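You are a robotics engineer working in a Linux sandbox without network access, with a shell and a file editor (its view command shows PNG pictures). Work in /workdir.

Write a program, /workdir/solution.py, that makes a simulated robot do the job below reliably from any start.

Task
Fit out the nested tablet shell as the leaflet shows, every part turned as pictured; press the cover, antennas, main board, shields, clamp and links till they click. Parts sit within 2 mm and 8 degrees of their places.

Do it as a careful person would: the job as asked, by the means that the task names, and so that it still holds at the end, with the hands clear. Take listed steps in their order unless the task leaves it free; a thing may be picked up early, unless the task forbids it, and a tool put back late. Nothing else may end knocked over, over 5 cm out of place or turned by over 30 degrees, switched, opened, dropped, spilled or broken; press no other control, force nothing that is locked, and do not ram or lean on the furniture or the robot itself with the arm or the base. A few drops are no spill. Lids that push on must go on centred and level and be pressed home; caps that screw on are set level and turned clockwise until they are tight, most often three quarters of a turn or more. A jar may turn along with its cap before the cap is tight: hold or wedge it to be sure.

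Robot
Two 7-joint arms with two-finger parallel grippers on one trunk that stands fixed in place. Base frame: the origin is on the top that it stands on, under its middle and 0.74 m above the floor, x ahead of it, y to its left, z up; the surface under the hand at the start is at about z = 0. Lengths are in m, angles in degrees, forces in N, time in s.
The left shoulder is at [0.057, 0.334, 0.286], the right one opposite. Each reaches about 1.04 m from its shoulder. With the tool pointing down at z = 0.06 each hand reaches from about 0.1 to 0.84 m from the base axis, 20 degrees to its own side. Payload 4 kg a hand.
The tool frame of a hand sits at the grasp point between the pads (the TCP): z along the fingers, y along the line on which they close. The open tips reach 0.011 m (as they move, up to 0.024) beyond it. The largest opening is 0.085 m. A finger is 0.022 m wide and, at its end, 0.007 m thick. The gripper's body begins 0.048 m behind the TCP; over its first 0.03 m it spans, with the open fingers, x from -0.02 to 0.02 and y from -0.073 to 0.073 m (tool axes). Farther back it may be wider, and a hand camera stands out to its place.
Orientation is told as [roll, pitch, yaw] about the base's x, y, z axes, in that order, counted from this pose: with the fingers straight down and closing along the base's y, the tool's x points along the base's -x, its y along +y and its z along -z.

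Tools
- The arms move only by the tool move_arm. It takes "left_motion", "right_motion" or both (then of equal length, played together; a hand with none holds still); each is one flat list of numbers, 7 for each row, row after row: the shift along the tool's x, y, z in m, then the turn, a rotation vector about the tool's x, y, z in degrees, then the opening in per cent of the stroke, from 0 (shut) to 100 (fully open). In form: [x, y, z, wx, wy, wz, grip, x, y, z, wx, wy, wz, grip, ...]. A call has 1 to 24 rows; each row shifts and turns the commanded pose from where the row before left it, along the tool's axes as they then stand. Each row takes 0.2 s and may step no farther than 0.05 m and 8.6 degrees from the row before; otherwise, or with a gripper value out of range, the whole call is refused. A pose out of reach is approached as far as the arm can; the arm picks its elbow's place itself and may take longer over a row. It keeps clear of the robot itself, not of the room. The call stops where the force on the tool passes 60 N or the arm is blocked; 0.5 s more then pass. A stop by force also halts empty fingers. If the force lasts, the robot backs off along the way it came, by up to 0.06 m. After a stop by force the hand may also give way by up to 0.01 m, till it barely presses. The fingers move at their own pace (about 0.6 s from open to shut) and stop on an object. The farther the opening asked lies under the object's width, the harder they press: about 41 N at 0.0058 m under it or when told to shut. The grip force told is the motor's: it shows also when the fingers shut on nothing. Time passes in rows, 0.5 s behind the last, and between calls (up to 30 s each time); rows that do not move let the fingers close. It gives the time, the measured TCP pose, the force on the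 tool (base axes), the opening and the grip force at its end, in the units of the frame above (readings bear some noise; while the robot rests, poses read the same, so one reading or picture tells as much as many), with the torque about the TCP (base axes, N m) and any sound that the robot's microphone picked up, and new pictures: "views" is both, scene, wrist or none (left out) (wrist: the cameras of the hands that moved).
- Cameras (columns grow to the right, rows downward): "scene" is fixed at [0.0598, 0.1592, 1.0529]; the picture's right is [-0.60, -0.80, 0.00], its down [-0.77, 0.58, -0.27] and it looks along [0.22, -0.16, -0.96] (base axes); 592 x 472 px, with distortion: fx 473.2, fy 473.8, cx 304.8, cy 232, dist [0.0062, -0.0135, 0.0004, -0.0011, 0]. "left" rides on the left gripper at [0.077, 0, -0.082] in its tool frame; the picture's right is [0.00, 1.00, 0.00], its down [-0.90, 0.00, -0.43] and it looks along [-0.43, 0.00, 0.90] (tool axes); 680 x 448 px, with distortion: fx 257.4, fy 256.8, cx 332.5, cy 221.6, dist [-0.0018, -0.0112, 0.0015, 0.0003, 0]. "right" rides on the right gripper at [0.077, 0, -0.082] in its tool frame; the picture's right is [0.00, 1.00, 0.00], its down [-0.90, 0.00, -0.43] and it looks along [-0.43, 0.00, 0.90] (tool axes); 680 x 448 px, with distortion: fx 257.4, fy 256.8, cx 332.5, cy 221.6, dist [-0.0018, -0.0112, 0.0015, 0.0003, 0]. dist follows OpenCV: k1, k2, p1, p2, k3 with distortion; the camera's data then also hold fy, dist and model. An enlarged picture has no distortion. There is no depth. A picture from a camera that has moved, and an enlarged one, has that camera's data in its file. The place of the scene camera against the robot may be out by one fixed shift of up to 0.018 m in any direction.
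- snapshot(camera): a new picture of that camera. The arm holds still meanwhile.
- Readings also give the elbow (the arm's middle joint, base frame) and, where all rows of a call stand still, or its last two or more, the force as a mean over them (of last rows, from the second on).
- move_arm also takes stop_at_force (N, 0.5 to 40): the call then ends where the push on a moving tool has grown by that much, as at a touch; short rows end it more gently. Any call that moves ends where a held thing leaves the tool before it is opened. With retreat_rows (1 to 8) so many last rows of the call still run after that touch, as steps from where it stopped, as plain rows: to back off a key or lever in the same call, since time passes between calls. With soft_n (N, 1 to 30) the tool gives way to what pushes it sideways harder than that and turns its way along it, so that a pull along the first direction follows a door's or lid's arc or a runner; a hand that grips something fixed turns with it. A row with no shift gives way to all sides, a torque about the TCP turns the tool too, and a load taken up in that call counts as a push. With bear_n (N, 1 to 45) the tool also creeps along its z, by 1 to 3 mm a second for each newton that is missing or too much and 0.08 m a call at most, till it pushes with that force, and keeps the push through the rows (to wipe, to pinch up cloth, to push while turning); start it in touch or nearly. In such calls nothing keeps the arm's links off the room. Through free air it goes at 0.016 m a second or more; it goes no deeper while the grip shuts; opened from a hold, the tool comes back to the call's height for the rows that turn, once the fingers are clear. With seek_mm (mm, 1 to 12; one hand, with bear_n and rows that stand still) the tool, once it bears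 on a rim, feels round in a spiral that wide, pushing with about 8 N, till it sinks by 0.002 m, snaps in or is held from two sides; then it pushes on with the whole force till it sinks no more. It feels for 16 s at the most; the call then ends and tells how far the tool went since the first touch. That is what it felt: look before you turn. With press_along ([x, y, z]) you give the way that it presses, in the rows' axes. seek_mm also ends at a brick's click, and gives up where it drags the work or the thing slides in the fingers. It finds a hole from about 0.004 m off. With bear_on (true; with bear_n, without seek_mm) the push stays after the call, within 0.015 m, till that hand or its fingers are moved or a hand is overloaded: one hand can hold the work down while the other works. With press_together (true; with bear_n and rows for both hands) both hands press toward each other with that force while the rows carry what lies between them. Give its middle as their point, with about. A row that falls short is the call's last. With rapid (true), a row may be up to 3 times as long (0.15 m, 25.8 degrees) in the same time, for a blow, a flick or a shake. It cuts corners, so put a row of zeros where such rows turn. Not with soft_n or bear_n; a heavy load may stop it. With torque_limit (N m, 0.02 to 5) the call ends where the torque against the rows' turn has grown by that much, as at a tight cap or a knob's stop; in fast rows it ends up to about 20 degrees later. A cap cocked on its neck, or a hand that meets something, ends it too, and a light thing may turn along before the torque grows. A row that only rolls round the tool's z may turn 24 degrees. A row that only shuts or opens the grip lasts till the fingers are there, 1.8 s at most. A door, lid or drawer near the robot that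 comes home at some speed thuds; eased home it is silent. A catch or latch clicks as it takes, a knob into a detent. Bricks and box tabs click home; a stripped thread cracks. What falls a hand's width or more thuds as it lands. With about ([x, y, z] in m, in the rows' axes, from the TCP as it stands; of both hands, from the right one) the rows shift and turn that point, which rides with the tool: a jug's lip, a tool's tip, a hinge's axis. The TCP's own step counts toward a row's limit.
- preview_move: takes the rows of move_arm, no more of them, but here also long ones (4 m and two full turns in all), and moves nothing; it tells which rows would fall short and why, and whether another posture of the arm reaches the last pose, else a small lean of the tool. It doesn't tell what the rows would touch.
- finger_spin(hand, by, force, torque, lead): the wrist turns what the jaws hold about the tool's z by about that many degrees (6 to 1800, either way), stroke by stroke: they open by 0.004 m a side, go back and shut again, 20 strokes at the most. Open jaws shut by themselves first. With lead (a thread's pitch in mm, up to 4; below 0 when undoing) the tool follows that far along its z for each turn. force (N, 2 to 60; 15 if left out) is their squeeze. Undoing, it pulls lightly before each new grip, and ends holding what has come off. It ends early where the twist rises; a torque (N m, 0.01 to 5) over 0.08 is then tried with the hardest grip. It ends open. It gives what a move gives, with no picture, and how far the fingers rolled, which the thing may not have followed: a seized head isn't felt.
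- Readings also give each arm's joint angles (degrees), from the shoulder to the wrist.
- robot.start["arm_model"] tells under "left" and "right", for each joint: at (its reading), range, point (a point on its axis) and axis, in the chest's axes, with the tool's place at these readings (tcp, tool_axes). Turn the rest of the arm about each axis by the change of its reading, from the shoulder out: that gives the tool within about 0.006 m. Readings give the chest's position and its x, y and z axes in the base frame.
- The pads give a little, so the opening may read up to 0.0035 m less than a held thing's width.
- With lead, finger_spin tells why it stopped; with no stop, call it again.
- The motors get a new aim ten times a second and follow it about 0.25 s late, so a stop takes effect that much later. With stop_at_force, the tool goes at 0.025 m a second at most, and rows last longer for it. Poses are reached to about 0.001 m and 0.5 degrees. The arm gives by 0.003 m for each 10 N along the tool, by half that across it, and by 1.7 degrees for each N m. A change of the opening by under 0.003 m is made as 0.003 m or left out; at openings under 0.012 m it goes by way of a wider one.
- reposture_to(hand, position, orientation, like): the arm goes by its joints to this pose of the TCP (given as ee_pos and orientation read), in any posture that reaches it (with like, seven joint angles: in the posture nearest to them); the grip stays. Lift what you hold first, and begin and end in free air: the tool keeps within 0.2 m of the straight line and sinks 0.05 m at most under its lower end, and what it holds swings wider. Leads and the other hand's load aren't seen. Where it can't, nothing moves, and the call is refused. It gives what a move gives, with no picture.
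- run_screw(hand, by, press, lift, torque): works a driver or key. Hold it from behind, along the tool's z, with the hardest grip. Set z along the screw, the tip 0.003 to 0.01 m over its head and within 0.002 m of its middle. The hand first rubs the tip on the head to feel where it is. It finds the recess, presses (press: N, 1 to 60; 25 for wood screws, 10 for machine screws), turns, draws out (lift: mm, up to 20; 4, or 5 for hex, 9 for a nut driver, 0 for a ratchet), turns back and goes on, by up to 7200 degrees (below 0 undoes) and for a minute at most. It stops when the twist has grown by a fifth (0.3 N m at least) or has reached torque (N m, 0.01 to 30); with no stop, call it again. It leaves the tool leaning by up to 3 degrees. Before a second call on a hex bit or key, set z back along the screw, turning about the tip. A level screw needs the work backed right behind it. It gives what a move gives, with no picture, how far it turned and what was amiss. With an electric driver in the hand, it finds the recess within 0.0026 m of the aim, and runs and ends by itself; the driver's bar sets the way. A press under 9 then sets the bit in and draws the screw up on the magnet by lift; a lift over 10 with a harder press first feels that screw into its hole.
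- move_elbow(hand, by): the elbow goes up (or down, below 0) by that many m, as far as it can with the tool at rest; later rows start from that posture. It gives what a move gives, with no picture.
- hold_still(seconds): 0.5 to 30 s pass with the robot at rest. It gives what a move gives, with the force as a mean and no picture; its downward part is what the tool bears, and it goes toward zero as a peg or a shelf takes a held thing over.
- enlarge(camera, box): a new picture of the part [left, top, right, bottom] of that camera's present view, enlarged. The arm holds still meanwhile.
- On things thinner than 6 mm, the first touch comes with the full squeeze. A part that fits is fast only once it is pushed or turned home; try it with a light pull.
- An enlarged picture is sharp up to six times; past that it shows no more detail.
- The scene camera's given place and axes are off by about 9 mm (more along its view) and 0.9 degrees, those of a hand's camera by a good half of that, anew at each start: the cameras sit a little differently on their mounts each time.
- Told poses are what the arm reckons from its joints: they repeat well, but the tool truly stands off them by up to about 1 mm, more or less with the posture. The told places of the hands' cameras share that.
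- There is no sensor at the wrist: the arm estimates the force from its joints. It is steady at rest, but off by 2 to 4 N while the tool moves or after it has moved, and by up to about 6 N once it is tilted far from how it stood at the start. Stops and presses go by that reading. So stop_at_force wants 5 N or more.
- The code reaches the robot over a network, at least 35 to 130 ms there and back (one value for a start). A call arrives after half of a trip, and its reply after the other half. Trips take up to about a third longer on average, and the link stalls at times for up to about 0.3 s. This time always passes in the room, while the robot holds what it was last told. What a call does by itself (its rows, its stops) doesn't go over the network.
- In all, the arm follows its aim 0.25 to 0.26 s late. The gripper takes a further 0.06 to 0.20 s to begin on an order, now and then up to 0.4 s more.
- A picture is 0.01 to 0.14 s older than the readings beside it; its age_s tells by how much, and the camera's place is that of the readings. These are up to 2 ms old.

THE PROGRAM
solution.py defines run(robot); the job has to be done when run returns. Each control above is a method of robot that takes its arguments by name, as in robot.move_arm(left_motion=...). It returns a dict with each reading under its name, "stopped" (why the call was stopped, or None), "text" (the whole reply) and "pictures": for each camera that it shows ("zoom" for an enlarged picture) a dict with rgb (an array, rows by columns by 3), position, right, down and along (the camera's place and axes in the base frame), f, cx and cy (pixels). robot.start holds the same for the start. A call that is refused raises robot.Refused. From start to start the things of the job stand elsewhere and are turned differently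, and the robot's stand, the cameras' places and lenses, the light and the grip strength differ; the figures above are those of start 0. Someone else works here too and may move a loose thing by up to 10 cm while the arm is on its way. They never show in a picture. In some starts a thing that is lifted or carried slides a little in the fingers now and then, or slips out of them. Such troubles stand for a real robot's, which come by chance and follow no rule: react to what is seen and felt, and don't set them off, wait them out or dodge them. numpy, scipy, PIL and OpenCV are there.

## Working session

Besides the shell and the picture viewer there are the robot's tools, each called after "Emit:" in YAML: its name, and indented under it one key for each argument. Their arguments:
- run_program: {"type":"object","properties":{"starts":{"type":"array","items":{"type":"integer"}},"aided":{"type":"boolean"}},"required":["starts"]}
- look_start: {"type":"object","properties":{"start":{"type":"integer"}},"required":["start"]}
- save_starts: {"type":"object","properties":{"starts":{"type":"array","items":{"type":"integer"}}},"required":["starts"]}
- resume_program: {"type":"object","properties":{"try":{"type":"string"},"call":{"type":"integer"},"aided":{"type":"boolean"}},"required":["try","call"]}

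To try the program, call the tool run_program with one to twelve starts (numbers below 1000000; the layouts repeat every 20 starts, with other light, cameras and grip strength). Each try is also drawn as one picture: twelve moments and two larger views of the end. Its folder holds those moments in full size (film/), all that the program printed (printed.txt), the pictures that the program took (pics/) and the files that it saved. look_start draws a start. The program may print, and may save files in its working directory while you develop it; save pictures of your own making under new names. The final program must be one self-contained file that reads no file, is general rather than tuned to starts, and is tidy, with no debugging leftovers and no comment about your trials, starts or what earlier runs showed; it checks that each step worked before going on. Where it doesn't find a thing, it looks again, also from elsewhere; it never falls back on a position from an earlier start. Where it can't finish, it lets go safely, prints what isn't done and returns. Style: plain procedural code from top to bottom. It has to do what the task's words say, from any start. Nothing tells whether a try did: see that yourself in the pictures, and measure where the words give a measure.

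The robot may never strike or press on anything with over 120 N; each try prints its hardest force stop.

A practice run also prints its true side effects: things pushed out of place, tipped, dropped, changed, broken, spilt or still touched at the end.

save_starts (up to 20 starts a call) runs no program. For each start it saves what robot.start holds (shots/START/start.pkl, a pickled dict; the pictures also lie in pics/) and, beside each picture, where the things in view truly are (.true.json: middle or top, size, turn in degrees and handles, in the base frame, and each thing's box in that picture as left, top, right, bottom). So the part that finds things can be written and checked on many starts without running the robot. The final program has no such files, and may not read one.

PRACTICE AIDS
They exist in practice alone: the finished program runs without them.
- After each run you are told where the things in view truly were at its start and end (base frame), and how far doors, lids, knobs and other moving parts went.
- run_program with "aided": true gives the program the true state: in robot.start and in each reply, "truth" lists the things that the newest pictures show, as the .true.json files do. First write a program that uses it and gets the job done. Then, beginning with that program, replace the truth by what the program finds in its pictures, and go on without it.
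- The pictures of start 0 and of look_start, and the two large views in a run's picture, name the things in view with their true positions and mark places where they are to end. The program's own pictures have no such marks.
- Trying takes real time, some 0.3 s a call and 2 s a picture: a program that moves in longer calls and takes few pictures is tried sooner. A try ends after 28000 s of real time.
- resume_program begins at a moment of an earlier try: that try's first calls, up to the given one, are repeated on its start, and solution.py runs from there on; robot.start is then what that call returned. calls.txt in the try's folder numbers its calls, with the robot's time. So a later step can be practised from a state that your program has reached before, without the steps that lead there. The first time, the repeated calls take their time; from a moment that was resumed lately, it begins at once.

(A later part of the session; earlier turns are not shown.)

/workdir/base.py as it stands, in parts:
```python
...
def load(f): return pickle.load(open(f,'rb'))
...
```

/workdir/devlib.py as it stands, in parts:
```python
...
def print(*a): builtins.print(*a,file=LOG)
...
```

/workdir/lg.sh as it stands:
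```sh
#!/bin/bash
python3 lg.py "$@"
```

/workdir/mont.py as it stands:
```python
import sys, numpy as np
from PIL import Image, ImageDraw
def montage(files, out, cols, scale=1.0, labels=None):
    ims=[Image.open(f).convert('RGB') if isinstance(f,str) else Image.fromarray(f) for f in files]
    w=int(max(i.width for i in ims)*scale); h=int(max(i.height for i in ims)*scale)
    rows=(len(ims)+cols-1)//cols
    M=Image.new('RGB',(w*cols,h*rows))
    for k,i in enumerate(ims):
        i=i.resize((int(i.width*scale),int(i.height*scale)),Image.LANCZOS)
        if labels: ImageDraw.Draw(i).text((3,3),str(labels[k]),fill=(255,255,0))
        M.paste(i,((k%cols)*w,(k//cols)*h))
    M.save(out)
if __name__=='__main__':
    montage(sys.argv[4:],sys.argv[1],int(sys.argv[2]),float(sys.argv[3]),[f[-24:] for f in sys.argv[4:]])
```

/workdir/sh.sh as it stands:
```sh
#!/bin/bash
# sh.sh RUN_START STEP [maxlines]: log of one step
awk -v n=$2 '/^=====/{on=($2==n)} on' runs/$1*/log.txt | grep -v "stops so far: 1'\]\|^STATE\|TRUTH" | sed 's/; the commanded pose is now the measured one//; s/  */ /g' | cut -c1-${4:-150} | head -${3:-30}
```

```bash
cd /workdir && ./sh.sh 033_start82 10 90 180
```

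```text
===== 10 antenna
 exam#45 l sup 1.00/1 [-342.6 13.2] z 13.5 yaw -102 tilt 1.0 moved 0.4 | true [ 44.6 -280.4 0. ] tilt 0
 carry left grip 270 0 [0. 1. 1.6] drop 1.2 d 285
 conf#46 sup 0.86 [-0.23 -0.42]
 nudged 1 [-0.29 0.34 0.08] F [-1.7 -1.3 1.2]
 push [ 0.01 -0.16 -0.12] F [-1.4 1.3 1. ]
 open 21.0 gap 26.0 sq 18.4 F [-1.3 1.3 1.1] t=789.9
 ## 695 move_arm t=794 ['stopped in row 9 (left hand): the held thing left the tool']
the left hand did not get through (stopped in row 9 (left hand): the held thing left the tool); trying again
 over#9 left at -199 -24 z 114
 elbow reposture_to left [10.2, 17.5, 50.0, 58.1, -14.0, 109.9, 33.8] -> [-20.0, 14.7, 1.2, 57.2, -0.3, 108.1, 21.2] t=809 
 exam#47 l sup 1.00/1 [-228.4 -20.3] z 0.4 yaw -114 tilt 0.9 moved 0.2 | true [ 78.5 -166.3 13.1] tilt 0
 carry left grip 270 0 [0. 1. 1.6] drop 1.2 d 258
 conf#48 sup 0.94 [-0.34 -0.16]
 nudged 1 [-0.17 0.33 0.18] F [-3.5 -0.1 1.4]
 push [ 0.63 -0.57 2.98] F [-2.1 -0.6 10.9]
the fingers do not get down beside the antenna; trying again
 over#10 left at -229 -20 z 114
 exam#49 l sup 1.00/1 [-228.1 -20.4] z -0.1 yaw -114 tilt 0.8 moved 0.4 | true [ 78.6 -166. 13.6] tilt 0
 carry left grip 90 0 [0. 1. 1.6] drop 1.2 d 258
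 conf#50 sup 1.00 [0.08 0.02]
 nudged 1 [-0.59 -0.23 0.38] F [-2.5 1.3 1.7]
 push [-0.49 0.87 2.58] F [-1.6 2.2 12.2]
the fingers do not get down beside the antenna; trying again
 over#11 left at -230 -21 z 114
 exam#51 l sup 1.00/1 [-228.4 -20.2] z 0.8 yaw -114 tilt 1.4 moved 0.4 | true [ 78.4 -166.3 12.7] tilt 0
 carry left grip 180 0 [0. 0. 1.] drop 0.0 d 258
 conf#52 sup 0.93 [-0.14 -0.35]
 nudged 1 [ 0.42 0.05 -0.06] F [-2.3 0.1 0.7]
 push [0.12 0.55 4.04] F [-1.5 1. 13. ]
the fingers do not get down beside the antenna; trying again
 over#12 left at -229 -20 z 114
 exam#53 r sup 1.00/1 [-228.2 -20.1] z 0.8 yaw -114 tilt 1.1 moved 0.4 | true [ 78.8 -166.4 12.7] tilt 0
 carry right grip 270 0 [0. 1. 1.6] drop 1.2 d 643
 conf#54 sup 0.88 [-0.3 -0.49]
 nudged 1 [0.13 0.15 0.28] F [2.3 0.7 0.9]
 push [-0.07 0.15 3.28] F [ 2.1 -0.9 4.3]
the fingers do not get down beside the antenna; trying again
 over#13 right at -229 -20 z 114
 exam#55 r sup 1.00/1 [-227.7 -20.3] z 0.1 yaw -114 tilt 1.8 moved 0.3 | true [ 78.8 -165.9 13.4] tilt 0
 carry right grip 0 0 [0. 0. 1.] drop 0.0 d 642
 conf#56 sup 0.93 [ 0.27 -0.21]
 nudged 1 [-0.29 0.21 -0.06] F [ 1.5 2. -0.4]
 push [0.51 1.71 4.14] F [1.5 1. 5.9]
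the fingers do not get down beside the antenna; trying again
 over#14 right at -229 -20 z 114
 exam#57 r sup 1.00/1 [-228.2 -20.2] z 0.4 yaw -114 tilt 0.6 moved 0.4 | true [ 78.9 -166.4 13.1] tilt 0
 carry right grip 270 10 [0. 8. 2.47] drop 0.8 d 592
 conf#58 sup 0.98 [-0.2 -0.46]
 nudged 1 [0.31 0.41 0.06] F [0.9 1.5 0.7]
 push [0.01 0.41 2.86] F [ 0.7 -0.3 4.8]
the fingers do not get down beside the antenna; trying again
 over#15 right at -232 -19 z 114
 exam#59 r sup 1.00/1 [-228.2 -20.5] z -0.2 yaw -114 tilt 0.5 moved 0.3 | true [ 79.1 -166.4 13.7] tilt 0
 carry right grip 180 0 [0. 0. 1.] drop 0.0 d 642
 conf#60 sup 0.94 [-0.13 -0.02]
 nudged 1 [ 0.5 -0.08 -0.06] F [0.6 1.7 0.9]
 push [1. 1.32 4.04] F [0.8 0.2 6. ]
the fingers do not get down beside the antenna; trying again
 over#16 right at -230 -20 z 114
 exam#61 l sup 1.00/1 [-228.5 -20.3] z 0.9 yaw -114 tilt 1.0 moved 0.5 | true [ 78.5 -166.4 12.6] tilt 0
 carry left grip 270 10 [0. 8. 2.47] drop 0.8 d 257
 conf#62 sup 0.99 [-0.25 -0.44]
 nudged 1 [ 0.18 0.14 -0.13] F [-1.4 -0.8 1.7]
 push [ 0.38 -0.26 2.67] F [0.1 0.6 6.9]
the fingers do not get down beside the antenna; trying again
 over#17 left at -232 -19 z 114
 exam#63 l sup 1.00/1 [-228.4 -20.4] z 0.5 yaw -114 tilt 0.8 moved 0.3 | true [ 78.6 -166.3 13. ] tilt 0
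 carry left grip 180 -10 [-1.5 0. 2.35] drop 0.0 d 313
 conf#64 sup 0.93 [-0.26 -0.49]
 nudged 1 [ 0.39 0.3 -0.14] F [-0.5 0.5 1.6]
 push [0.19 0.7 4.26] F [-1.7 1. 12.7]
the fingers do not get down beside the antenna; trying again
 over#18 left at -228 -18 z 114
 exam#65 l sup 1.00/1 [-227.9 -20.3] z 0.9 yaw -114 tilt 1.5 moved 0.5 | true [ 78.6 -165.8 12.6] tilt 0
 carry left grip 90 -10 [0. 8. 2.47] drop 0.8 d 257
 conf#66 sup 1.00 [-0.09 0.1 ]
 nudged 1 [ 0.29 -0.24 0.27] F [-1.9 -0.1 1.8]
 push [-0.41 0.36 2.07] F [-1.7 1.5 15.1]
 open 21.0 gap 26.0 sq 18.0 F [-3.7 -1.2 16.8] t=1129.7
 hold 67 0.5 sup0 0.70 sup 0.80 gap 26.0
 shell 5 [ 0.52 -0.03 -0.02] -0.01
 nudged 6 [-0.28 -0.06 0.06] F [-0.6 0. 0.6]
 push [-0.28 -0.26 2.56] F [-2.2 -1.1 7.7]
 open 32.0 gap 32.0 sq 0.0 F [-0.5 0.5 1.6] t=1145.7
 exam#68 l sup 0.99/1 [-61.9 -59.1] z 15.3 yaw 1 tilt 0.9 moved 0.1 | true [117.8 0.1 -1.8] tilt 0
 shell 8 [ 0.18 0.18 -0.09] 0.02
 INSEAT [-0.17 -0.23 1.82] 0.9 tilt 0.1
 elbow reposture_to left [-42.2, 17.7, -34.6, 56.3, 10.4, 108.8, 12.3] -> [-21.0, 14.8, 0.0, 57.1, -0.1, 108.1, 20.9] t=1162 
 nudged 1 [0.58 0.6 0.3 ] F [-1.8 0.2 1.6]
```

```bash
cd /workdir && python3 mont.py v/t.png 2 0.8 runs/033_start82/rec047.jpg runs/033_start82/rec049.jpg runs/033_start84/rec027.jpg runs/033_start84/end.jpg; ./sh.sh 033_start92 11 70 180
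```

```text
===== 11 main board
 exam#47 r sup 0.96/1 [-240.3 38.4] z 12.6 yaw -3 tilt 0.4 moved 0.4 | true [ 0.6 -0.4 0.4] tilt 0
 carry right grip 270 0 [-0. -0. -1.2] drop 2.5 d 634
 conf#48 sup 0.91 [ 0.02 -0.02]
 nudged 2 [ 0.04 0.59 -0.39] F [1.3 1.2 0. ]
 push [ 0.24 0.09 -0.29] F [ 1.3 1.5 -1.2]
 open 45.0 gap 50.0 sq 23.6 F [ 0.6 2. -0.6] t=886.3
 ## 766 move_arm t=890 ['stopped in row 10 (right hand): the held thing left the tool']
the right hand did not get through (stopped in row 10 (right hand): the held thing left the tool); trying again
 over#8 right at -73 1 z 114
 exam#49 r sup 0.93/1 [-78.8 2.6] z 16.6 yaw 0 tilt 3.0 moved 0.3 | true [0.5 0.1 0.4] tilt 4
 carry right grip 270 0 [ 0. 23. -1.01] drop 2.6 d 477
 conf#50 sup 0.87 [0.03 0.11]
 nudged 1 [-0.17 0.15 0.11] F [0.9 1.2 0.4]
 push [0.39 0.07 0. ] F [0.3 0.1 0.2]
 open 45.0 gap 45.5 sq 1.6 F [0.4 0.7 7.4] t=921.5
the fingers did not close on the main board; trying again
 over#9 right at -78 27 z 114
 exam#51 r sup 0.91/1 [-77.5 2.7] z 16.4 yaw 1 tilt 2.7 moved 0.5 | true [ 0.4 -0.6 0.6] tilt 4
 carry right grip 90 0 [ 0. 23. -0.87] drop 2.4 d 478
 conf#52 sup 0.89 [0.12 0.44]
 nudged 2 [-0.32 0.47 0.23] F [0.4 1.7 0.2]
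 push [-0.22 -0.58 -0.18] F [0.8 1.3 0.6]
 open 45.0 gap 43.7 sq 0.1 F [0.7 1.5 4.8] t=961.7
the fingers did not close on the main board; trying again
 elbow reposture_to right [-45.7, 18.4, -41.5, 56.2, 12.9, 109.3, 10.0] -> [-21.5, 14.9, -1.2, 57.1, 0.4, 108.3, 20.5] t=973 
 over#10 right at -78 27 z 114
 exam#53 r sup 0.92/1 [-76.5 2.3] z 16.6 yaw 1 tilt 2.8 moved 0.4 | true [ 0.8 -0.6 0.4] tilt 3
 exam#54 l sup 0.91/1 [-76.9 2.9] z 16.4 yaw 1 tilt 4.2 moved 0.8 | true [ 0.9 -1.4 0.6] tilt 3
 carry left grip 270 0 [ 0. 23. -1.17] drop 2.7 d 419
 conf#55 sup 0.92 [ 0.65 -0.09]
 nudged 1 [0.02 0.37 0.52] F [1. 0.5 0. ]
 push [-0.21 0.25 -0. ] F [0.8 1.2 1.9]
 ## 847 move_arm t=1022 ['stopped in row 1 (left hand): the force on the tool passed its limit at 60 N (the readings are from after the stop)']
 open 45.0 gap 44.1 sq 0.1 F [-0.2 1.2 0. ] t=1022.1
the fingers did not close on the main board; trying again
 over#11 left at -77 26 z 114
 exam#56 l sup 0.90/1 [-75.9 2. ] z 16.5 yaw 4 tilt 2.4 moved 0.8 | true [ 0.8 -1.4 0.5] tilt 2
 carry left grip 90 0 [ 0. 21.5 -1.2] drop 2.8 d 404
 conf#57 sup 0.92 [0.72 0.58]
 nudged 1 [ 0. 0.04 -0.38] F [2. 0. 1.]
 push [ 0.53 -0.01 0.11] F [-1. 0. 0.6]
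 open 45.0 gap 50.0 sq 19.8 F [-1.1 0. 0.8] t=1059.6
 hold 58 0.25 sup0 0.71 sup 0.73 gap 50.0
 shell 5 [0.42 0.81 0.23] 0.01
 nudged 1 [-0.22 0.15 -0.24] F [-1.1 -0.3 0. ]
 push [ 0.28 -1.15 2.86] F [-0.7 -0.1 5.7]
 ## 880 move_arm t=1070 ['stopped in row 3 (left hand): the held thing left the tool']
the left hand did not get through (stopped in row 3 (left hand): the held thing left the tool); trying again
 over#12 left at -73 23 z 114
 exam#59 l sup 0.94/1 [-74.4 -1.8] z 16.5 yaw -0 tilt 0.8 moved 0.2 | true [ 1.6 -1. 0.5] tilt 0
 shell 8 [-1.47 -1.27 -0.35] -0.04
 INSEAT [ 0.03 -0.65 1.75] 0.0 tilt 0.4
 nudged 1 [-0.15 0.09 0.1 ] F [-0.5 1. -0.9]
 push [ 0.25 -0.61 2.4 ] F [-1.4 0.5 4.8]
 push [ 0.63 -0.61 5.1 ] F [-2.1 0.4 11.6]
 push [ 1.25 -0.79 8. ] F [-2.6 1.9 21.2]
 push [ 1.77 -0.87 10.7 ] F [-2.4 1.9 27.7]
 push [ 2.15 -1.15 13.6 ] F [-3.1 2.7 32.4]
 push [ 2.67 -1.49 15.5 ] F [-2.4 4.2 37. ]
 push [ 3.05 -2.13 17.4 ] F [-2.9 3.7 41.2]
 ## 908 move_arm t=1107 ['heard: snap']
 push [ 3.33 -2.27 18.5 ] F [-0.4 3.6 41.7]
 HOME
```

View /workdir/v/t.png

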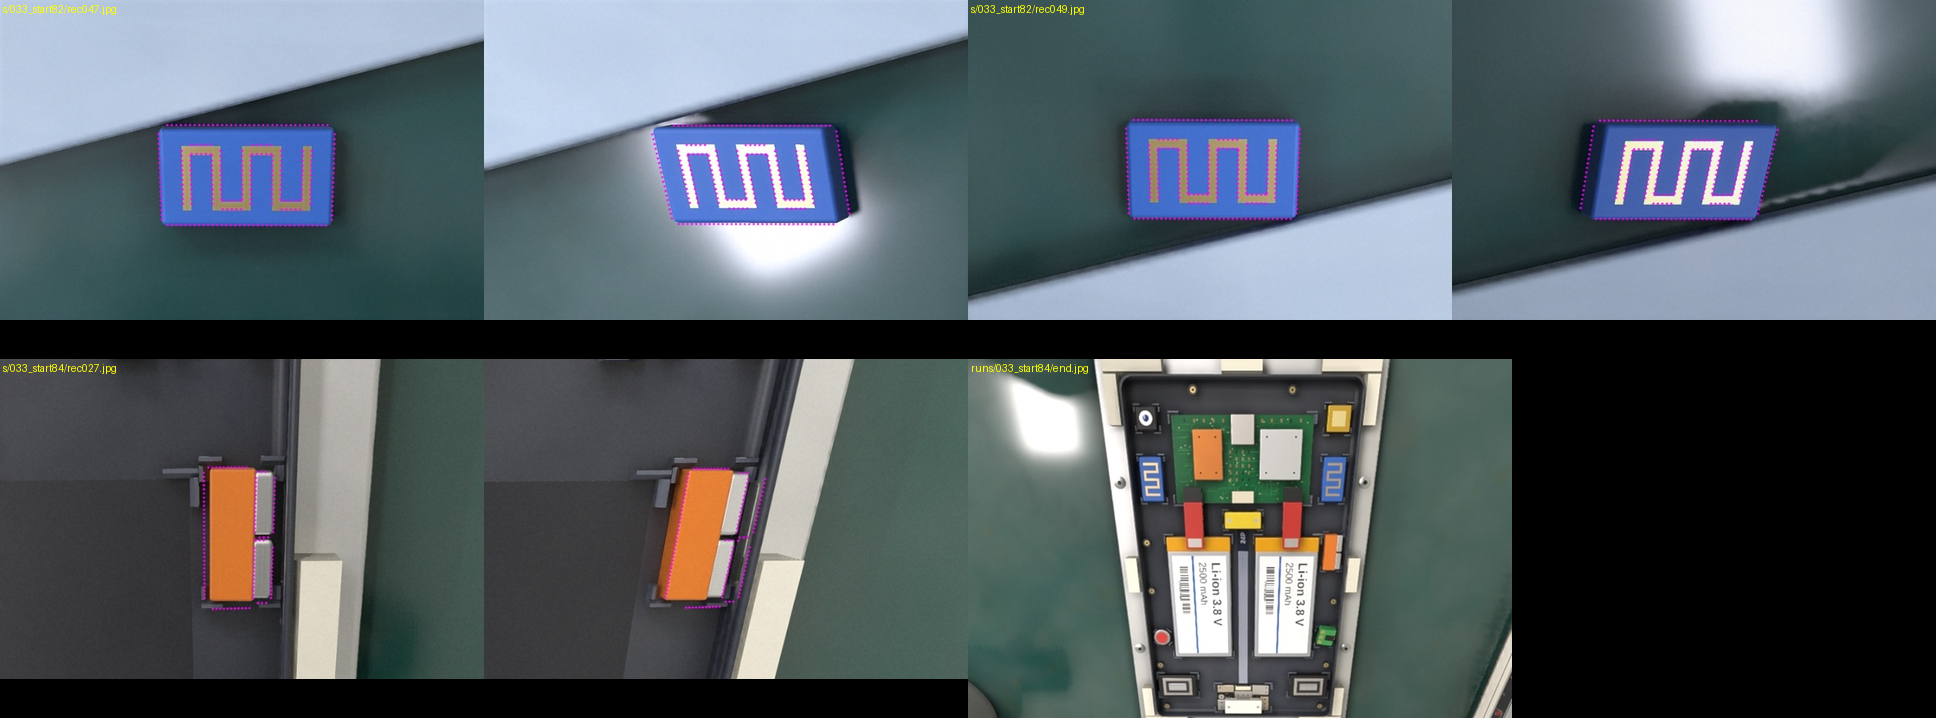

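```bash
cd /workdir && ls runs/033_start84/ | tr '\n' ' ' | cut -c1-1500; echo; python3 - <<'E'
import pickle,glob
for f in sorted(glob.glob('runs/033_start84/over*.pkl'))[8:]:
    d=pickle.load(open(f,'rb'))
    print(f,d['step'],[(t['centre'],t['yaw'],t['tilt']) for t in d['truth'] if 'jack' in t['name']])
E
./lg.sh 033 | sed 's/ [0-9]*:[lr]\(-\?[0-9]\+\)\?\b//g' | tr -s ' \n' | cut -c1-260 | grep -A8 "start84"; ./sh.sh 033_start84 15 40 180
```

```text
calls.txt end.jpg film film.png j00.pkl j01.pkl j02.pkl j03.pkl j04.pkl j05.pkl j06.pkl j07.pkl j08.pkl j09.pkl j10.pkl j11.pkl j12.pkl j13.pkl j14.pkl j15.pkl j16.pkl j17.pkl j18.pkl joints.txt log.txt over00.pkl over01.pkl over02.pkl over03.pkl over04.pkl over05.pkl over06.pkl over07.pkl over08.pkl over09.pkl over10.pkl over11.pkl over12.pkl over13.pkl over14.pkl over15.pkl over16.pkl over17.pkl over18.pkl over19.pkl over20.pkl pics printed.txt rec000.jpg rec000.pkl rec001.jpg rec001.pkl rec002.jpg rec002.pkl rec003.jpg rec003.pkl rec004.jpg rec004.pkl rec005.jpg rec005.pkl rec006.jpg rec006.pkl rec007.jpg rec007.pkl rec008.jpg rec008.pkl rec009.jpg rec009.pkl rec010.jpg rec010.pkl rec011.jpg rec011.pkl rec012.jpg rec012.pkl rec013.jpg rec013.pkl rec014.jpg rec014.pkl rec015.jpg rec015.pkl rec016.jpg rec016.pkl rec017.jpg rec017.pkl rec018.jpg rec018.pkl rec019.jpg rec019.pkl rec020.jpg rec020.pkl rec021.jpg rec021.pkl rec022.jpg rec022.pkl rec023.jpg rec023.pkl rec024.jpg rec024.pkl rec025.jpg rec025.pkl rec026.jpg rec026.pkl rec027.jpg rec027.pkl rec028.jpg rec028.pkl rec029.jpg rec029.pkl rec030.jpg rec030.pkl rec031.jpg rec031.pkl rec032.jpg rec032.pkl rec033.jpg rec033.pkl rec034.jpg rec034.pkl rec035.jpg rec035.pkl rec036.jpg rec036.pkl rec037.jpg rec037.pkl rec038.jpg rec038.pkl rec039.jpg rec039.pkl rec040.jpg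 rec040.pkl rec041.jpg rec041.pkl rec042.jpg rec042.pkl rec043.jpg rec043.pkl rec044.jpg rec044.pkl rec045.jpg rec045.pkl rec046.jpg rec046.pkl rec047.jpg rec0

runs/033_start84/over08.pkl 6 [([0.333, 0.087, 0.018], -103.0, 16)]
runs/033_start84/over09.pkl 8 [([0.333, 0.087, 0.018], -103.0, 16)]
runs/033_start84/over10.pkl 8 [([0.333, 0.087, 0.018], -103.0, 16)]
runs/033_start84/over11.pkl 8 [([0.333, 0.087, 0.018], -103.0, 16)]
runs/033_start84/over12.pkl 8 [([0.333, 0.087, 0.018], -103.0, 16)]
runs/033_start84/over13.pkl 8 [([0.333, 0.087, 0.018], -103.0, 16)]
runs/033_start84/over14.pkl 8 [([0.333, 0.087, 0.018], -103.0, 16)]
runs/033_start84/over15.pkl 8 [([0.333, 0.087, 0.018], -103.0, 16)]
runs/033_start84/over16.pkl 8 [([0.333, 0.087, 0.018], -103.0, 16)]
runs/033_start84/over17.pkl 8 [([0.333, 0.087, 0.018], -103.0, 16)]
runs/033_start84/over18.pkl 8 [([0.333, 0.087, 0.018], -103.0, 16)]
runs/033_start84/over19.pkl 17 [([0.333, 0.084, 0.018], -99.0, 15)]
runs/033_start84/over20.pkl 18 [([0.334, 0.083, 0.018], -98.0, 15)]
## 033_start84 cannot 0 elbow 8 
 0: r <SLID 2 1.5 sup0 0.55 sup 0.72 gap 44.0> ok
 
 6: l <SLID 26 1.5 sup0 0.29 sup 0.63 gap 24.0> [444 l held thing left the tool] <the left hand did not get through (stopped in row 1 (left ha> ok
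 
 8: l-25 <REST [ 19. -31. 0.] 0> l ok
 
 17: l [1100 l held thing left the tool] <the left hand did not get through (stopped in row 16 (left h> <OFFSEAT [-3.11 -0.73 0.28] -2.5 tilt 0.0> l ok
 18: l10 ok <END real 2593s>
===== 15 battery cell
 elbow reposture_to left [-2.5, 15.4, 28.9, 57.7, -7.8, 108.8, 28.1] -> [-19.4, 15.0, 2.4, 56.8, -0.7, 108.4, 21.6] t=1271 
 exam#63 r sup 0.85/1 [403.9 75.5] z 12.8 yaw -3 tilt 1.2 moved 0.6 | true [0.2 0.2 0.2] tilt 0
 carry right grip 0 0 [0. 0. 0.3] drop 0.0 d 293
 conf#64 sup 0.89 [-0.01 -0.01]
 nudged 1 [0.07 0.43 0.09] F [-3. 2.3 1.2]
 push [0.07 0.63 0.19] F [-2.4 0.9 2. ]
 open 39.0 gap 44.0 sq 18.9 F [-2.3 1.1 2.1] t=1290.0
 hold 65 0.25 sup0 0.80 sup 0.81 gap 44.0
 shell 4 [ 0.07 0.08 -0.02] 0.06
 nudged 1 [-0.02 -0.18 0.4 ] F [-1. 1.1 2. ]
 push [0.28 0.42 1.7 ] F [-2.9 0.9 4.5]
 open 50.0 gap 49.9 sq 0.0 F [-2.2 2.3 0.5] t=1305.4
 exam#66 r sup 0.88/1 [18.6 31.3] z 13.6 yaw -0 tilt 1.0 moved 0.5 | true [-0.5 -0.1 0.4] tilt 0
 shell 7 [ 0.02 -0.01 -0.07] -0.04
 INSEAT [-0.34 0.27 -0.4 ] -0.0 tilt 0.0
 nudged 1 [ 0.15 -0.15 -0.1 ] F [-1.5 2. 2. ]
 push [-0.05 0.25 3. ] F [-2.9 -0.2 8.8]
 HOME
```

```bash
cd /workdir && ls runs/033_start84/pics | wc -l; ls runs/033_start84/pics | tail -5; sed -n 385,452p runs/033_start84/calls.txt | cut -c1-110; awk '$1>=385 && $1<=452' runs/033_start84/joints.txt | cut -d' ' -f1-8
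```

```text
394
974_zoom.png
993_zoom.json
993_zoom.png
997_zoom.json
997_zoom.png
385 501.8 s move_arm
386 502.6 s move_arm
387 503.5 s move_arm
388 504.4 s move_arm
389 505.2 s move_arm
390 506.1 s move_arm
391 507.8 s move_arm
392 508.7 s move_arm
393 509.7 s move_arm
394 511.2 s move_arm
395 511.4 s preview_move
396 512.3 s move_arm
397 513.5 s move_arm
398 514.6 s hold_still
399 514.8 s enlarge
400 515.0 s preview_move
401 516.1 s move_arm
402 517.2 s hold_still
403 517.4 s enlarge
404 518.8 s hold_still
405 519.0 s enlarge
406 519.2 s preview_move
407 522.2 s move_arm
408 523.2 s move_arm
409 524.5 s move_arm
410 526.2 s move_arm
411 527.0 s move_arm
412 528.7 s move_arm
413 529.4 s preview_move
414 529.6 s preview_move
415 535.1 s move_arm
416 536.0 s move_arm
417 537.2 s hold_still
418 537.3 s enlarge
419 537.5 s preview_move
420 538.6 s move_arm
421 539.8 s hold_still
422 540.0 s enlarge
423 540.9 s preview_move
424 543.0 s move_arm
425 544.6 s move_arm
426 545.7 s hold_still
427 545.9 s enlarge
428 547.0 s move_arm
429 547.9 s move_arm
430 549.3 s move_arm
431 550.4 s move_arm
432 551.8 s move_arm
433 557.3 s move_arm
434 558.2 s move_arm
435 559.2 s move_arm
436 560.4 s hold_still
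437 560.6 s enlarge
438 561.9 s hold_still
439 562.0 s enlarge
440 563.3 s move_arm
441 564.2 s move_arm
442 565.1 s move_arm
443 565.9 s move_arm
444 566.7 s move_arm
445 568.0 s move_arm
446 568.2 s preview_move
447 573.7 s move_arm
448 576.8 s move_arm
449 577.9 s hold_still
450 578.1 s enlarge
451 585.1 s preview_move
452 586.2 s move_arm
385 left 0.328 0.0815 0.0437 0.2 0.2 -179.6
386 left 0.328 0.0815 0.0437 0.2 0.2 179.8
387 left 0.328 0.0815 0.0436 0.2 0.2 179.9
388 left 0.328 0.0823 0.0426 -0.2 -0.4 -179.6
389 left 0.328 0.0813 0.0428 -0.3 0.2 179.8
390 left 0.3279 0.0813 0.0428 -0.3 0.1 179.9
391 left 0.3279 0.0817 0.0404 0.1 0.2 -179.6
392 left 0.3279 0.0818 0.0405 0.2 0.1 -179.6
393 left 0.3278 0.0819 0.0404 0.1 0.1 -179.6
394 left 0.3273 0.082 0.0619 0.2 0.1 -179.6
396 left 0.3281 0.0817 0.0649 0.1 0.1 -179.6
397 left 0.2725 0.0826 0.0728 0.1 0.0 179.8
401 left 0.2728 0.1447 0.0722 0.3 -0.2 179.9
407 left 0.331 0.0819 0.0643 -0.2 0.0 -89.9
408 left 0.3305 0.0826 0.0549 -0.2 0.0 -90.1
409 left 0.3308 0.082 0.0475 -0.2 0.0 -90.1
410 left 0.331 0.082 0.0426 0.1 0.0 -89.7
411 left 0.331 0.0819 0.0446 0.1 0.0 -89.7
412 left 0.331 0.0817 0.0651 0.1 0.0 -89.7
415 left 0.2864 -0.2241 0.0764 -0.3 -0.3 91.9
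416 left 0.2847 -0.2369 0.0765 -0.3 -0.2 84.7
420 left 0.3485 -0.2427 0.0772 0.2 0.1 84.7
424 left 0.2788 -0.3 0.0661 -0.2 -0.1 85.3
425 left 0.2786 -0.3004 0.0514 -0.2 -0.1 85.4
428 left 0.2773 -0.2996 0.0458 -0.2 -0.1 85.3
429 left 0.2775 -0.2999 0.0459 0.2 -0.1 84.9
430 left 0.2781 -0.2992 0.0386 0.2 -0.1 84.9
431 left 0.2781 -0.2993 0.0388 0.2 -0.1 84.9
432 left 0.2784 -0.2993 0.0595 0.2 0.0 84.9
433 left 0.3273 0.1284 0.0591 -0.3 -0.2 3.2
434 left 0.3289 0.1462 0.0586 -0.3 -0.1 0.2
435 left 0.3288 0.1456 0.0509 -0.2 -0.1 -0.2
440 left 0.3295 0.1459 0.042 0.3 -0.1 -0.2
441 left 0.3297 0.146 0.0423 0.3 -0.1 -0.2
442 left 0.3294 0.1463 0.043 0.0 0.1 0.1
443 left 0.3293 0.1462 0.043 0.0 0.1 0.1
444 left 0.3294 0.1462 0.0431 0.0 0.1 0.1
445 left 0.3294 0.1464 0.0648 -0.1 0.1 0.2
447 left 0.3287 0.1208 0.0982 0.1 -0.1 -179.8
448 left 0.3295 0.1078 0.1157 0.3 -0.3 -89.9
452 left 0.3331 0.0884 0.0772 -0.3 0.3 -90.1
```

```bash
cd /workdir && python3 mont.py v/t.png 3 0.9 runs/033_start84/pics/{399,403,405,437,439,450}_zoom.png
```

```text
Traceback (most recent call last):
  File "/workdir/mont.py", line 14, in <module>
    montage(sys.argv[4:],sys.argv[1],int(sys.argv[2]),float(sys.argv[3]),[f[-24:] for f in sys.argv[4:]])
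    ~~~~~~~^^^^^^^^^^^^^^^^^^^^^^^^^^^^^^^^^^^^^^^^^^^^^^^^^^^^^^^^^^^^^^^^^^^^^^^^^^^^^^^^^^^^^^^^^^^^^^
  File "/workdir/mont.py", line 4, in montage
    ims=[Image.open(f).convert('RGB') if isinstance(f,str) else Image.fromarray(f) for f in files]
         ~~~~~~~~~~^^^
FileNotFoundError: [Errno 2] No such file or directory: 'runs/033_start84/pics/399_zoom.png'
```

View /workdir/v/t.png

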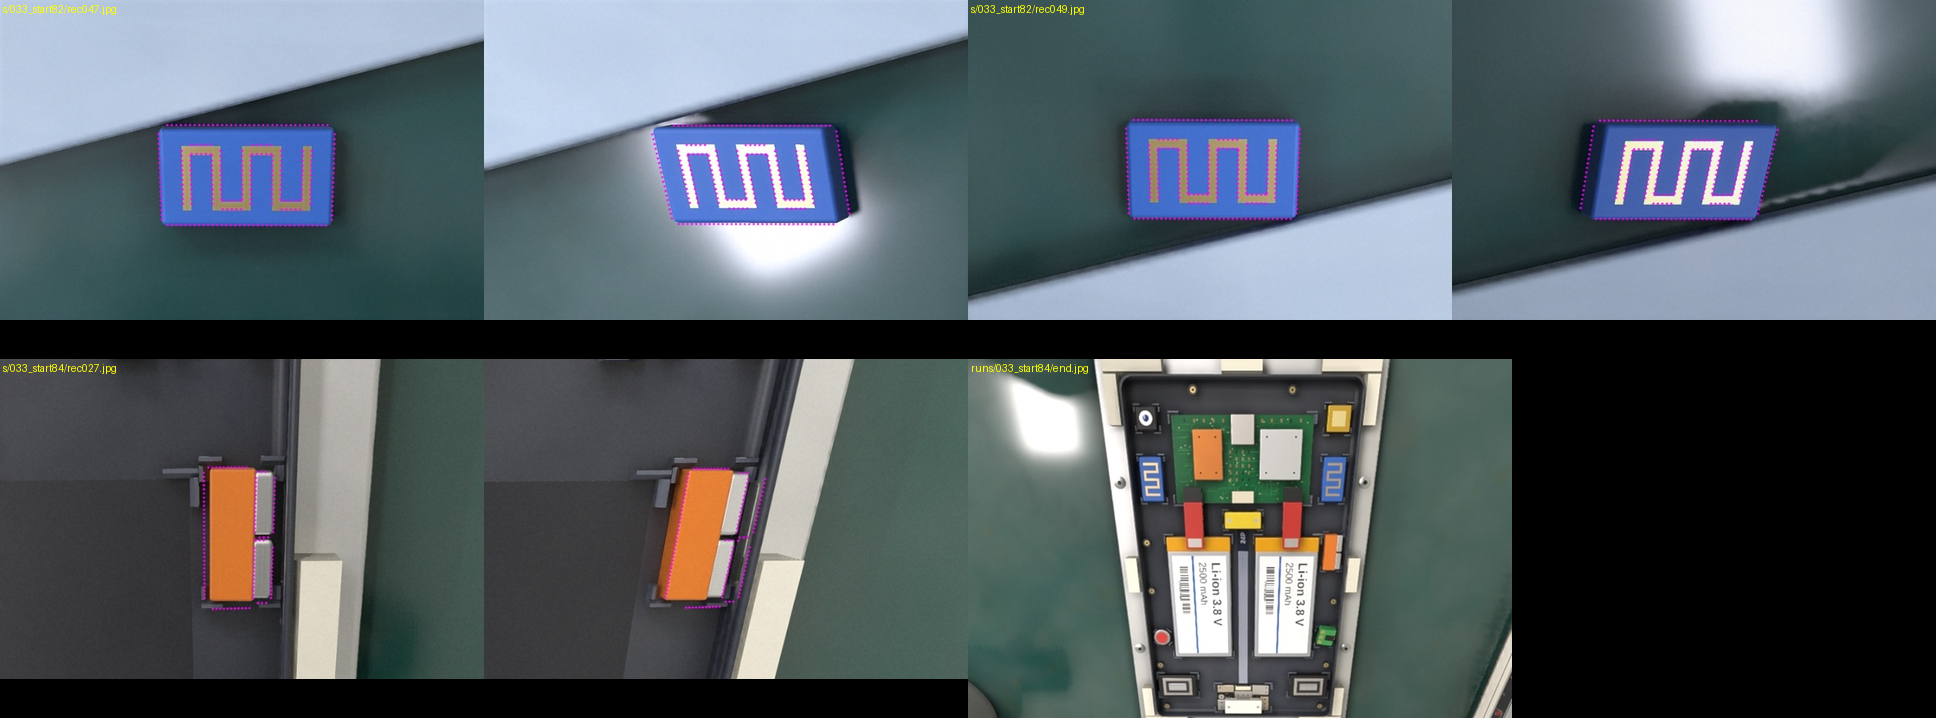

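```bash
cd /workdir && ls runs/033_start84/pics | grep png | sort -n | tr '\n' ' ' | cut -c1-900
```

```text
000_left.png 000_right.png 000_scene.png 011_left.png 016_zoom.png 020_zoom.png 025_zoom.png 029_zoom.png 034_zoom.png 051_zoom.png 056_zoom.png 060_zoom.png 065_zoom.png 069_zoom.png 080_zoom.png 087_zoom.png 092_zoom.png 097_zoom.png 103_zoom.png 108_zoom.png 114_zoom.png 119_zoom.png 129_zoom.png 133_zoom.png 139_zoom.png 148_zoom.png 150_zoom.png 161_zoom.png 166_zoom.png 168_zoom.png 184_zoom.png 188_zoom.png 193_zoom.png 202_zoom.png 204_zoom.png 216_zoom.png 220_zoom.png 222_zoom.png 236_zoom.png 240_zoom.png 246_zoom.png 254_zoom.png 256_zoom.png 277_zoom.png 281_zoom.png 283_zoom.png 296_zoom.png 300_zoom.png 305_zoom.png 318_zoom.png 320_zoom.png 330_zoom.png 334_zoom.png 336_zoom.png 349_zoom.png 353_zoom.png 358_zoom.png 367_zoom.png 369_zoom.png 380_zoom.png 384_zoom.png 386_zoom.png 398_zoom.png 402_zoom.png 408_zoom.png 417_zoom.png 419_zoom.png 441_zoom.png 445_zoom.png 4
```

```bash
cd /workdir && ls runs/033_start84/pics | grep png | sort -n | tr '\n' ' ' | cut -c860-1100; ls runs/033_start84/pics/4[4-9]*png | head -12; python3 mont.py v/t.png 3 0.9 $(ls runs/033_start84/pics/4[4-9]*png | head -12 | sed -n '1,3p;7,9p')
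```

```text
 419_zoom.png 441_zoom.png 445_zoom.png 447_zoom.png 461_zoom.png 465_zoom.png 470_zoom.png 481_zoom.png 483_zoom.png 494_zoom.png 499_zoom.png 503_zoom.png 505_zoom.png 517_zoom.png 521_zoom.png 526_zoom.png 535_zoom.png 537_zoom.png 548_zo
runs/033_start84/pics/441_zoom.png
runs/033_start84/pics/445_zoom.png
runs/033_start84/pics/447_zoom.png
runs/033_start84/pics/461_zoom.png
runs/033_start84/pics/465_zoom.png
runs/033_start84/pics/470_zoom.png
runs/033_start84/pics/481_zoom.png
runs/033_start84/pics/483_zoom.png
runs/033_start84/pics/494_zoom.png
runs/033_start84/pics/499_zoom.png
```

View /workdir/v/t.png

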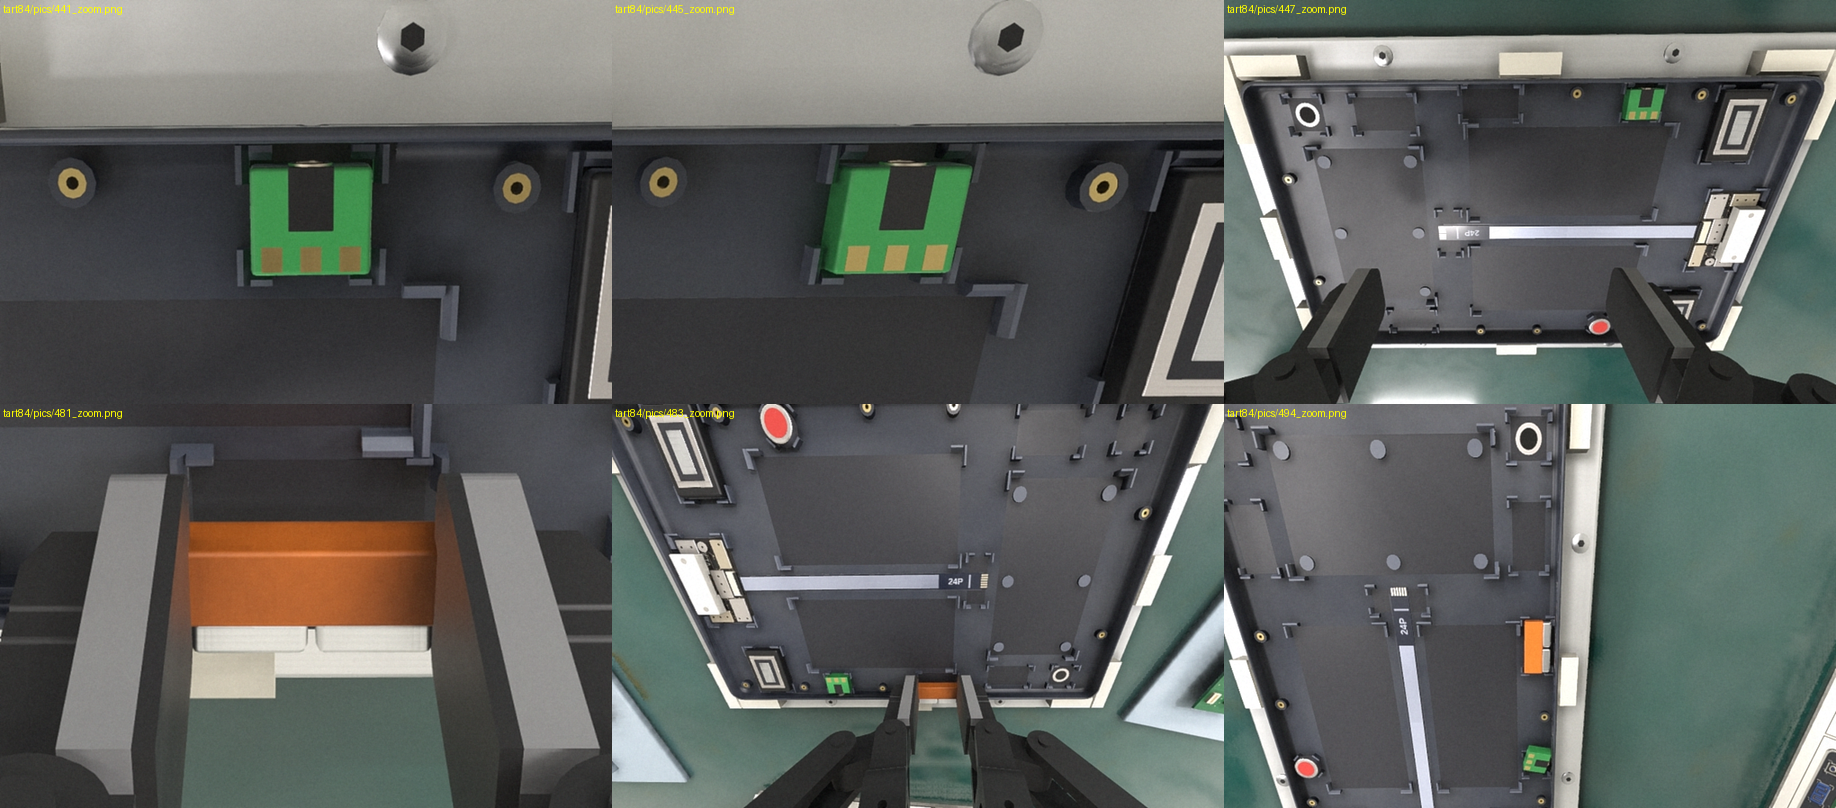

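```bash
cd /workdir && python3 - <<'E'
from PIL import Image
a=Image.open('runs/033_start84/pics/483_zoom.png'); print(a.size)
b=Image.open('runs/033_start84/pics/494_zoom.png'); print(b.size)
s=1/0.9
A=a.crop((int(170*s),int(250*s),int(290*s),int(320*s))).resize((840,490),Image.BICUBIC)
B=b.crop((int(255*s),int(320*s),int(375*s),int(390*s))).resize((840,490),Image.BICUBIC)
m=Image.new('RGB',(1680,490)); m.paste(A,(0,0)); m.paste(B,(840,0)); m.save('v/t.png')
E
```

```text
(680, 449)
(680, 449)
```

View /workdir/v/t.png

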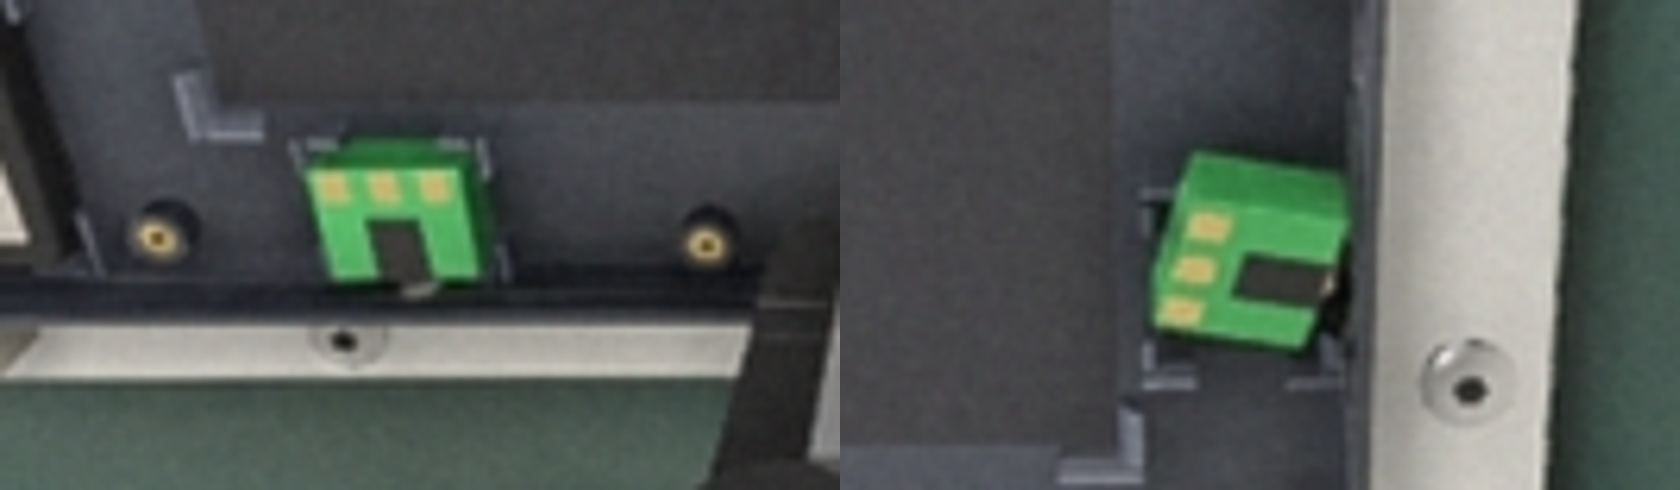

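```bash
cd /workdir && ./sh.sh 033_start81 7 40 170 | tail -22; echo; ./sh.sh 033_start99 3 30 170
```

```text
 conf#29 sup 1.00 [-0.12 0.2 ]
 nudged 2 [-0.41 -0.17 -0.06] F [-1.7 -2.3 0.4]
 push [-0.11 0.13 0.54] F [-1.5 -1.6 0. ]
 open 7.0 gap 12.0 sq 16.8 F [-1.5 -1.5 0.1] t=652.0
 hold 30 0.0 sup0 0.80 sup 0.80 gap 12.0
 shell 4 [0.26 0.31 0.07] -0.10
 nudged 4 [-0.06 -0.04 0.26] F [-3.7 -0.6 1.7]
 push [0.34 0.06 0.16] F [-3.2 -1.2 1.3]
 open 18.0 gap 18.5 sq 0.2 F [-3.2 -1.1 1.1] t=668.7
 exam#31 l sup 0.96/1 [-95.9 -58.7] z 13.7 yaw -0 tilt 1.2 moved 0.4 | true [-0.6 0. 0.3] tilt 0
 shell 7 [ 0.34 0.27 -0.09] -0.11
 INSEAT [-0.07 -0.17 -0.25] 0.1 tilt 0.1
 elbow reposture_to left [6.9, 16.8, 44.1, 58.1, -12.5, 109.1, 32.2] -> [-19.8, 15.1, 1.0, 56.7, -0.1, 108.0, 20.6] t=687 
the right hand did not get through (something holds it back); trying again
the right hand did not get through (something holds it back); trying again
 over#8 right at -65 -54 z 114
 exam#32 r sup 0.97/2 [-95.9 -59.3] z 13.6 yaw 90 tilt 2.3 moved 2.0 | true [ 0.3 -0.6 0.4] tilt 0
 shell 7 [ 0.08 -0.08 0.03] -0.12
 INSEAT [-0.03 -0.42 -0.53] 90.3 tilt 0.0
 nudged 1 [0.35 0.16 0.1 ] F [-1.5 0.6 0.1]
 push [0.15 1.16 2.8 ] F [-1.3 -0.1 4.9]
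 HOME

===== 3 speaker
 exam#12 l sup 0.98/1 [336.5 -96.5] z 12.6 yaw 102 tilt 0.8 moved 0.5 | true [0.4 0.3 0.4] tilt 0
 carry left grip 90 10 [-0. -2.5 2.35] drop 0.0 d 609
 conf#13 sup 1.00 [ 0.04 -0.16]
 nudged 1 [-0.1 -0.38 -0.31] F [-1.4 1. 0.8]
 push [-0.1 0.32 -0.31] F [-1.4 1.8 1.9]
 open 15.0 gap 20.0 sq 22.2 F [-0.7 -0.3 3. ] t=339.7
 hold 14 0.0 sup0 0.76 sup 0.76 gap 20.0
 shell 7 [0.41 0.64 0.15] 0.04
 nudged 12 [-0.16 0.37 0.2 ] F [-4.6 1.7 3.4]
 push [-0.86 -0.23 3. ] F [-4.3 1.7 7.4]
 nudged 12 [-0.46 0.07 -0.1 ] F [-8.3 0.6 -0.4]
 push [-0.76 -0.13 3.1 ] F [-8.8 1.1 6.2]
the left hand did not get through (something holds it back); trying again
 ## 313 move_arm t=381 ["stopped in row 4 (left hand): the force on the tool changed by as much as was asked; the commanded pose now lies on the row's line, as far along 
 open 26.0 gap 26.0 sq 0.0 F [-1.2 0.5 -0.1] t=381.8
 elbow reposture_to left [-46.7, 18.5, -42.8, 56.6, 13.0, 109.0, 9.9] -> [-21.1, 14.6, 0.0, 57.5, -0.2, 108.0, 21.0] t=393 
 over#8 left at 90 -51 z 114
 exam#15 l sup 0.96/1 [ 90. -52.3] z 13.2 yaw 180 tilt 1.5 moved 1.0 | true [ 1. -0.1 -0.2] tilt 0
 shell 4 [-0.27 0.35 0.1 ] 0.00
 INSEAT [ 0.24 0.24 -0.62] -179.8 tilt 0.0
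 nudged 1 [ 0.18 -0.34 -0. ] F [2. 0.1 0.7]
 push [ 0.18 -0.64 2. ] F [ 2. -0.4 4.3]
 HOME
```

```bash
cd /workdir && awk '$1>=283 && $1<=313' runs/033_start99/joints.txt | awk 'NR%4==0' | cut -c1-140; echo; grep -n "STATE j0[78]" runs/033_start81/log.txt; awk '$2=="right" && $1>520 && $1<600' runs/033_start81/joints.txt | head -14 | cut -c1-140; python3 - <<'E'
import pickle
d=pickle.load(open('shots/1/start.pkl','rb'))
print(d['arm_model']['left']['range'])
print([ (round(p[0],3),round(p[1],3),round(p[2],3)) for p in d['arm_model']['left']['point']])
E
```

```text
286 left 0.2688 -0.0599 0.0426 -0.1 9.9 -0.2 20.9 61.5 -63.0 99.8 51.8 59.2 78.8 0.406 0.2071 0.4911
290 left 0.2684 -0.0605 0.0442 0.0 10.1 0.2 21.0 61.4 -63.1 99.6 51.4 59.4 78.7 0.406 0.2073 0.492
294 left 0.2684 -0.0604 0.0446 0.4 10.0 -0.1 21.3 61.4 -63.0 99.2 51.2 60.0 79.1 0.405 0.205 0.4919
298 left 0.2684 -0.0602 0.044 0.1 10.1 0.2 21.0 61.4 -63.0 99.5 51.3 59.4 78.9 0.4059 0.2072 0.492
302 left 0.2684 -0.0601 0.0442 -0.1 9.9 -0.1 21.0 61.2 -62.9 99.9 51.5 59.1 78.9 0.405 0.2069 0.494
306 left 0.2684 -0.0602 0.0443 -0.2 10.1 -0.1 20.9 61.3 -63.0 99.7 51.3 59.2 79.2 0.405 0.2078 0.4929
310 left 0.2684 -0.0604 0.0446 0.2 10.1 0.0 21.2 61.3 -62.9 99.4 51.1 59.6 79.1 0.4049 0.2059 0.493

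173:STATE j07.pkl after call 496 real 1638s cpu 194s
200:STATE j08.pkl after call 570 real 1731s cpu 201s
544 right 0.2242 0.1532 0.0865 -0.1 0.5 -94.2 54.2 44.2 -28.1 90.5 24.7 51.1 -5.2 0.236 -0.0972 0.589
545 right 0.2137 0.1799 0.0678 0.0 0.0 -90.2 57.2 48.5 -27.9 85.7 26.2 52.4 -3.5 0.235 -0.0701 0.567
546 right 0.2138 0.1799 0.0686 0.0 0.1 -90.3 57.2 48.3 -27.9 85.8 26.2 52.3 -3.5 0.2338 -0.0711 0.568
548 right 0.216 0.1456 0.1164 0.1 0.4 -90.3 53.4 41.0 -30.1 90.8 23.9 54.3 -1.8 0.2281 -0.114 0.6058
549 right 0.216 0.1456 0.1166 0.1 0.4 -90.3 53.4 40.9 -30.1 90.9 23.9 54.3 -1.8 0.2281 -0.114 0.6058
551 right 0.2175 0.1109 0.1164 0.1 0.5 -90.3 50.5 37.6 -30.6 97.8 23.7 50.6 -1.3 0.2258 -0.1379 0.621
555 right 0.2116 0.1193 0.0722 0.1 0.1 -90.4 53.5 42.3 -27.9 98.4 26.1 45.7 -4.2 0.232 -0.1081 0.5991
559 right 0.2782 0.1178 0.0717 -0.2 0.1 -90.4 45.8 45.1 -29.6 93.2 27.4 49.0 3.2 0.2709 -0.1221 0.585
565 right 0.2121 0.1777 0.0656 0.0 -0.2 -90.0 57.1 48.6 -28.4 86.2 26.9 52.2 -4.1 0.236 -0.07 0.5661
566 right 0.2114 0.1768 0.0562 0.0 -0.1 -90.0 57.3 49.3 -28.0 86.8 27.3 50.9 -4.4 0.237 -0.066 0.5622
567 right 0.2114 0.1768 0.0479 0.0 -0.2 -90.0 57.5 50.1 -27.6 87.0 27.7 49.9 -4.7 0.238 -0.0632 0.5579
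568 right 0.2112 0.1778 0.0441 0.2 0.4 -90.3 57.7 50.1 -27.1 87.7 28.0 48.5 -5.5 0.237 -0.062 0.5579
569 right 0.2116 0.1762 0.0446 0.1 0.2 -90.3 57.6 50.1 -27.2 87.8 27.9 48.8 -5.3 0.237 -0.062 0.5579
570 right 0.2112 0.177 0.0662 0.2 0.3 -90.3 57.2 48.1 -28.1 87.0 26.8 51.3 -4.6 0.2339 -0.0722 0.5691
[[-175.0, 175.0], [-126.0, 126.0], [-175.0, 175.0], [2.0, 145.0], [-175.0, 175.0], [-117.0, 117.0], [-175.0, 175.0]]
[(0.06, 0.33, -0.128), (0.062, 0.335, 0.0), (0.133, 0.306, 0.197), (0.203, 0.267, 0.391), (0.367, 0.378, 0.326), (0.449, 0.437, 0.293), (0.449, 0.437, 0.126)]
```

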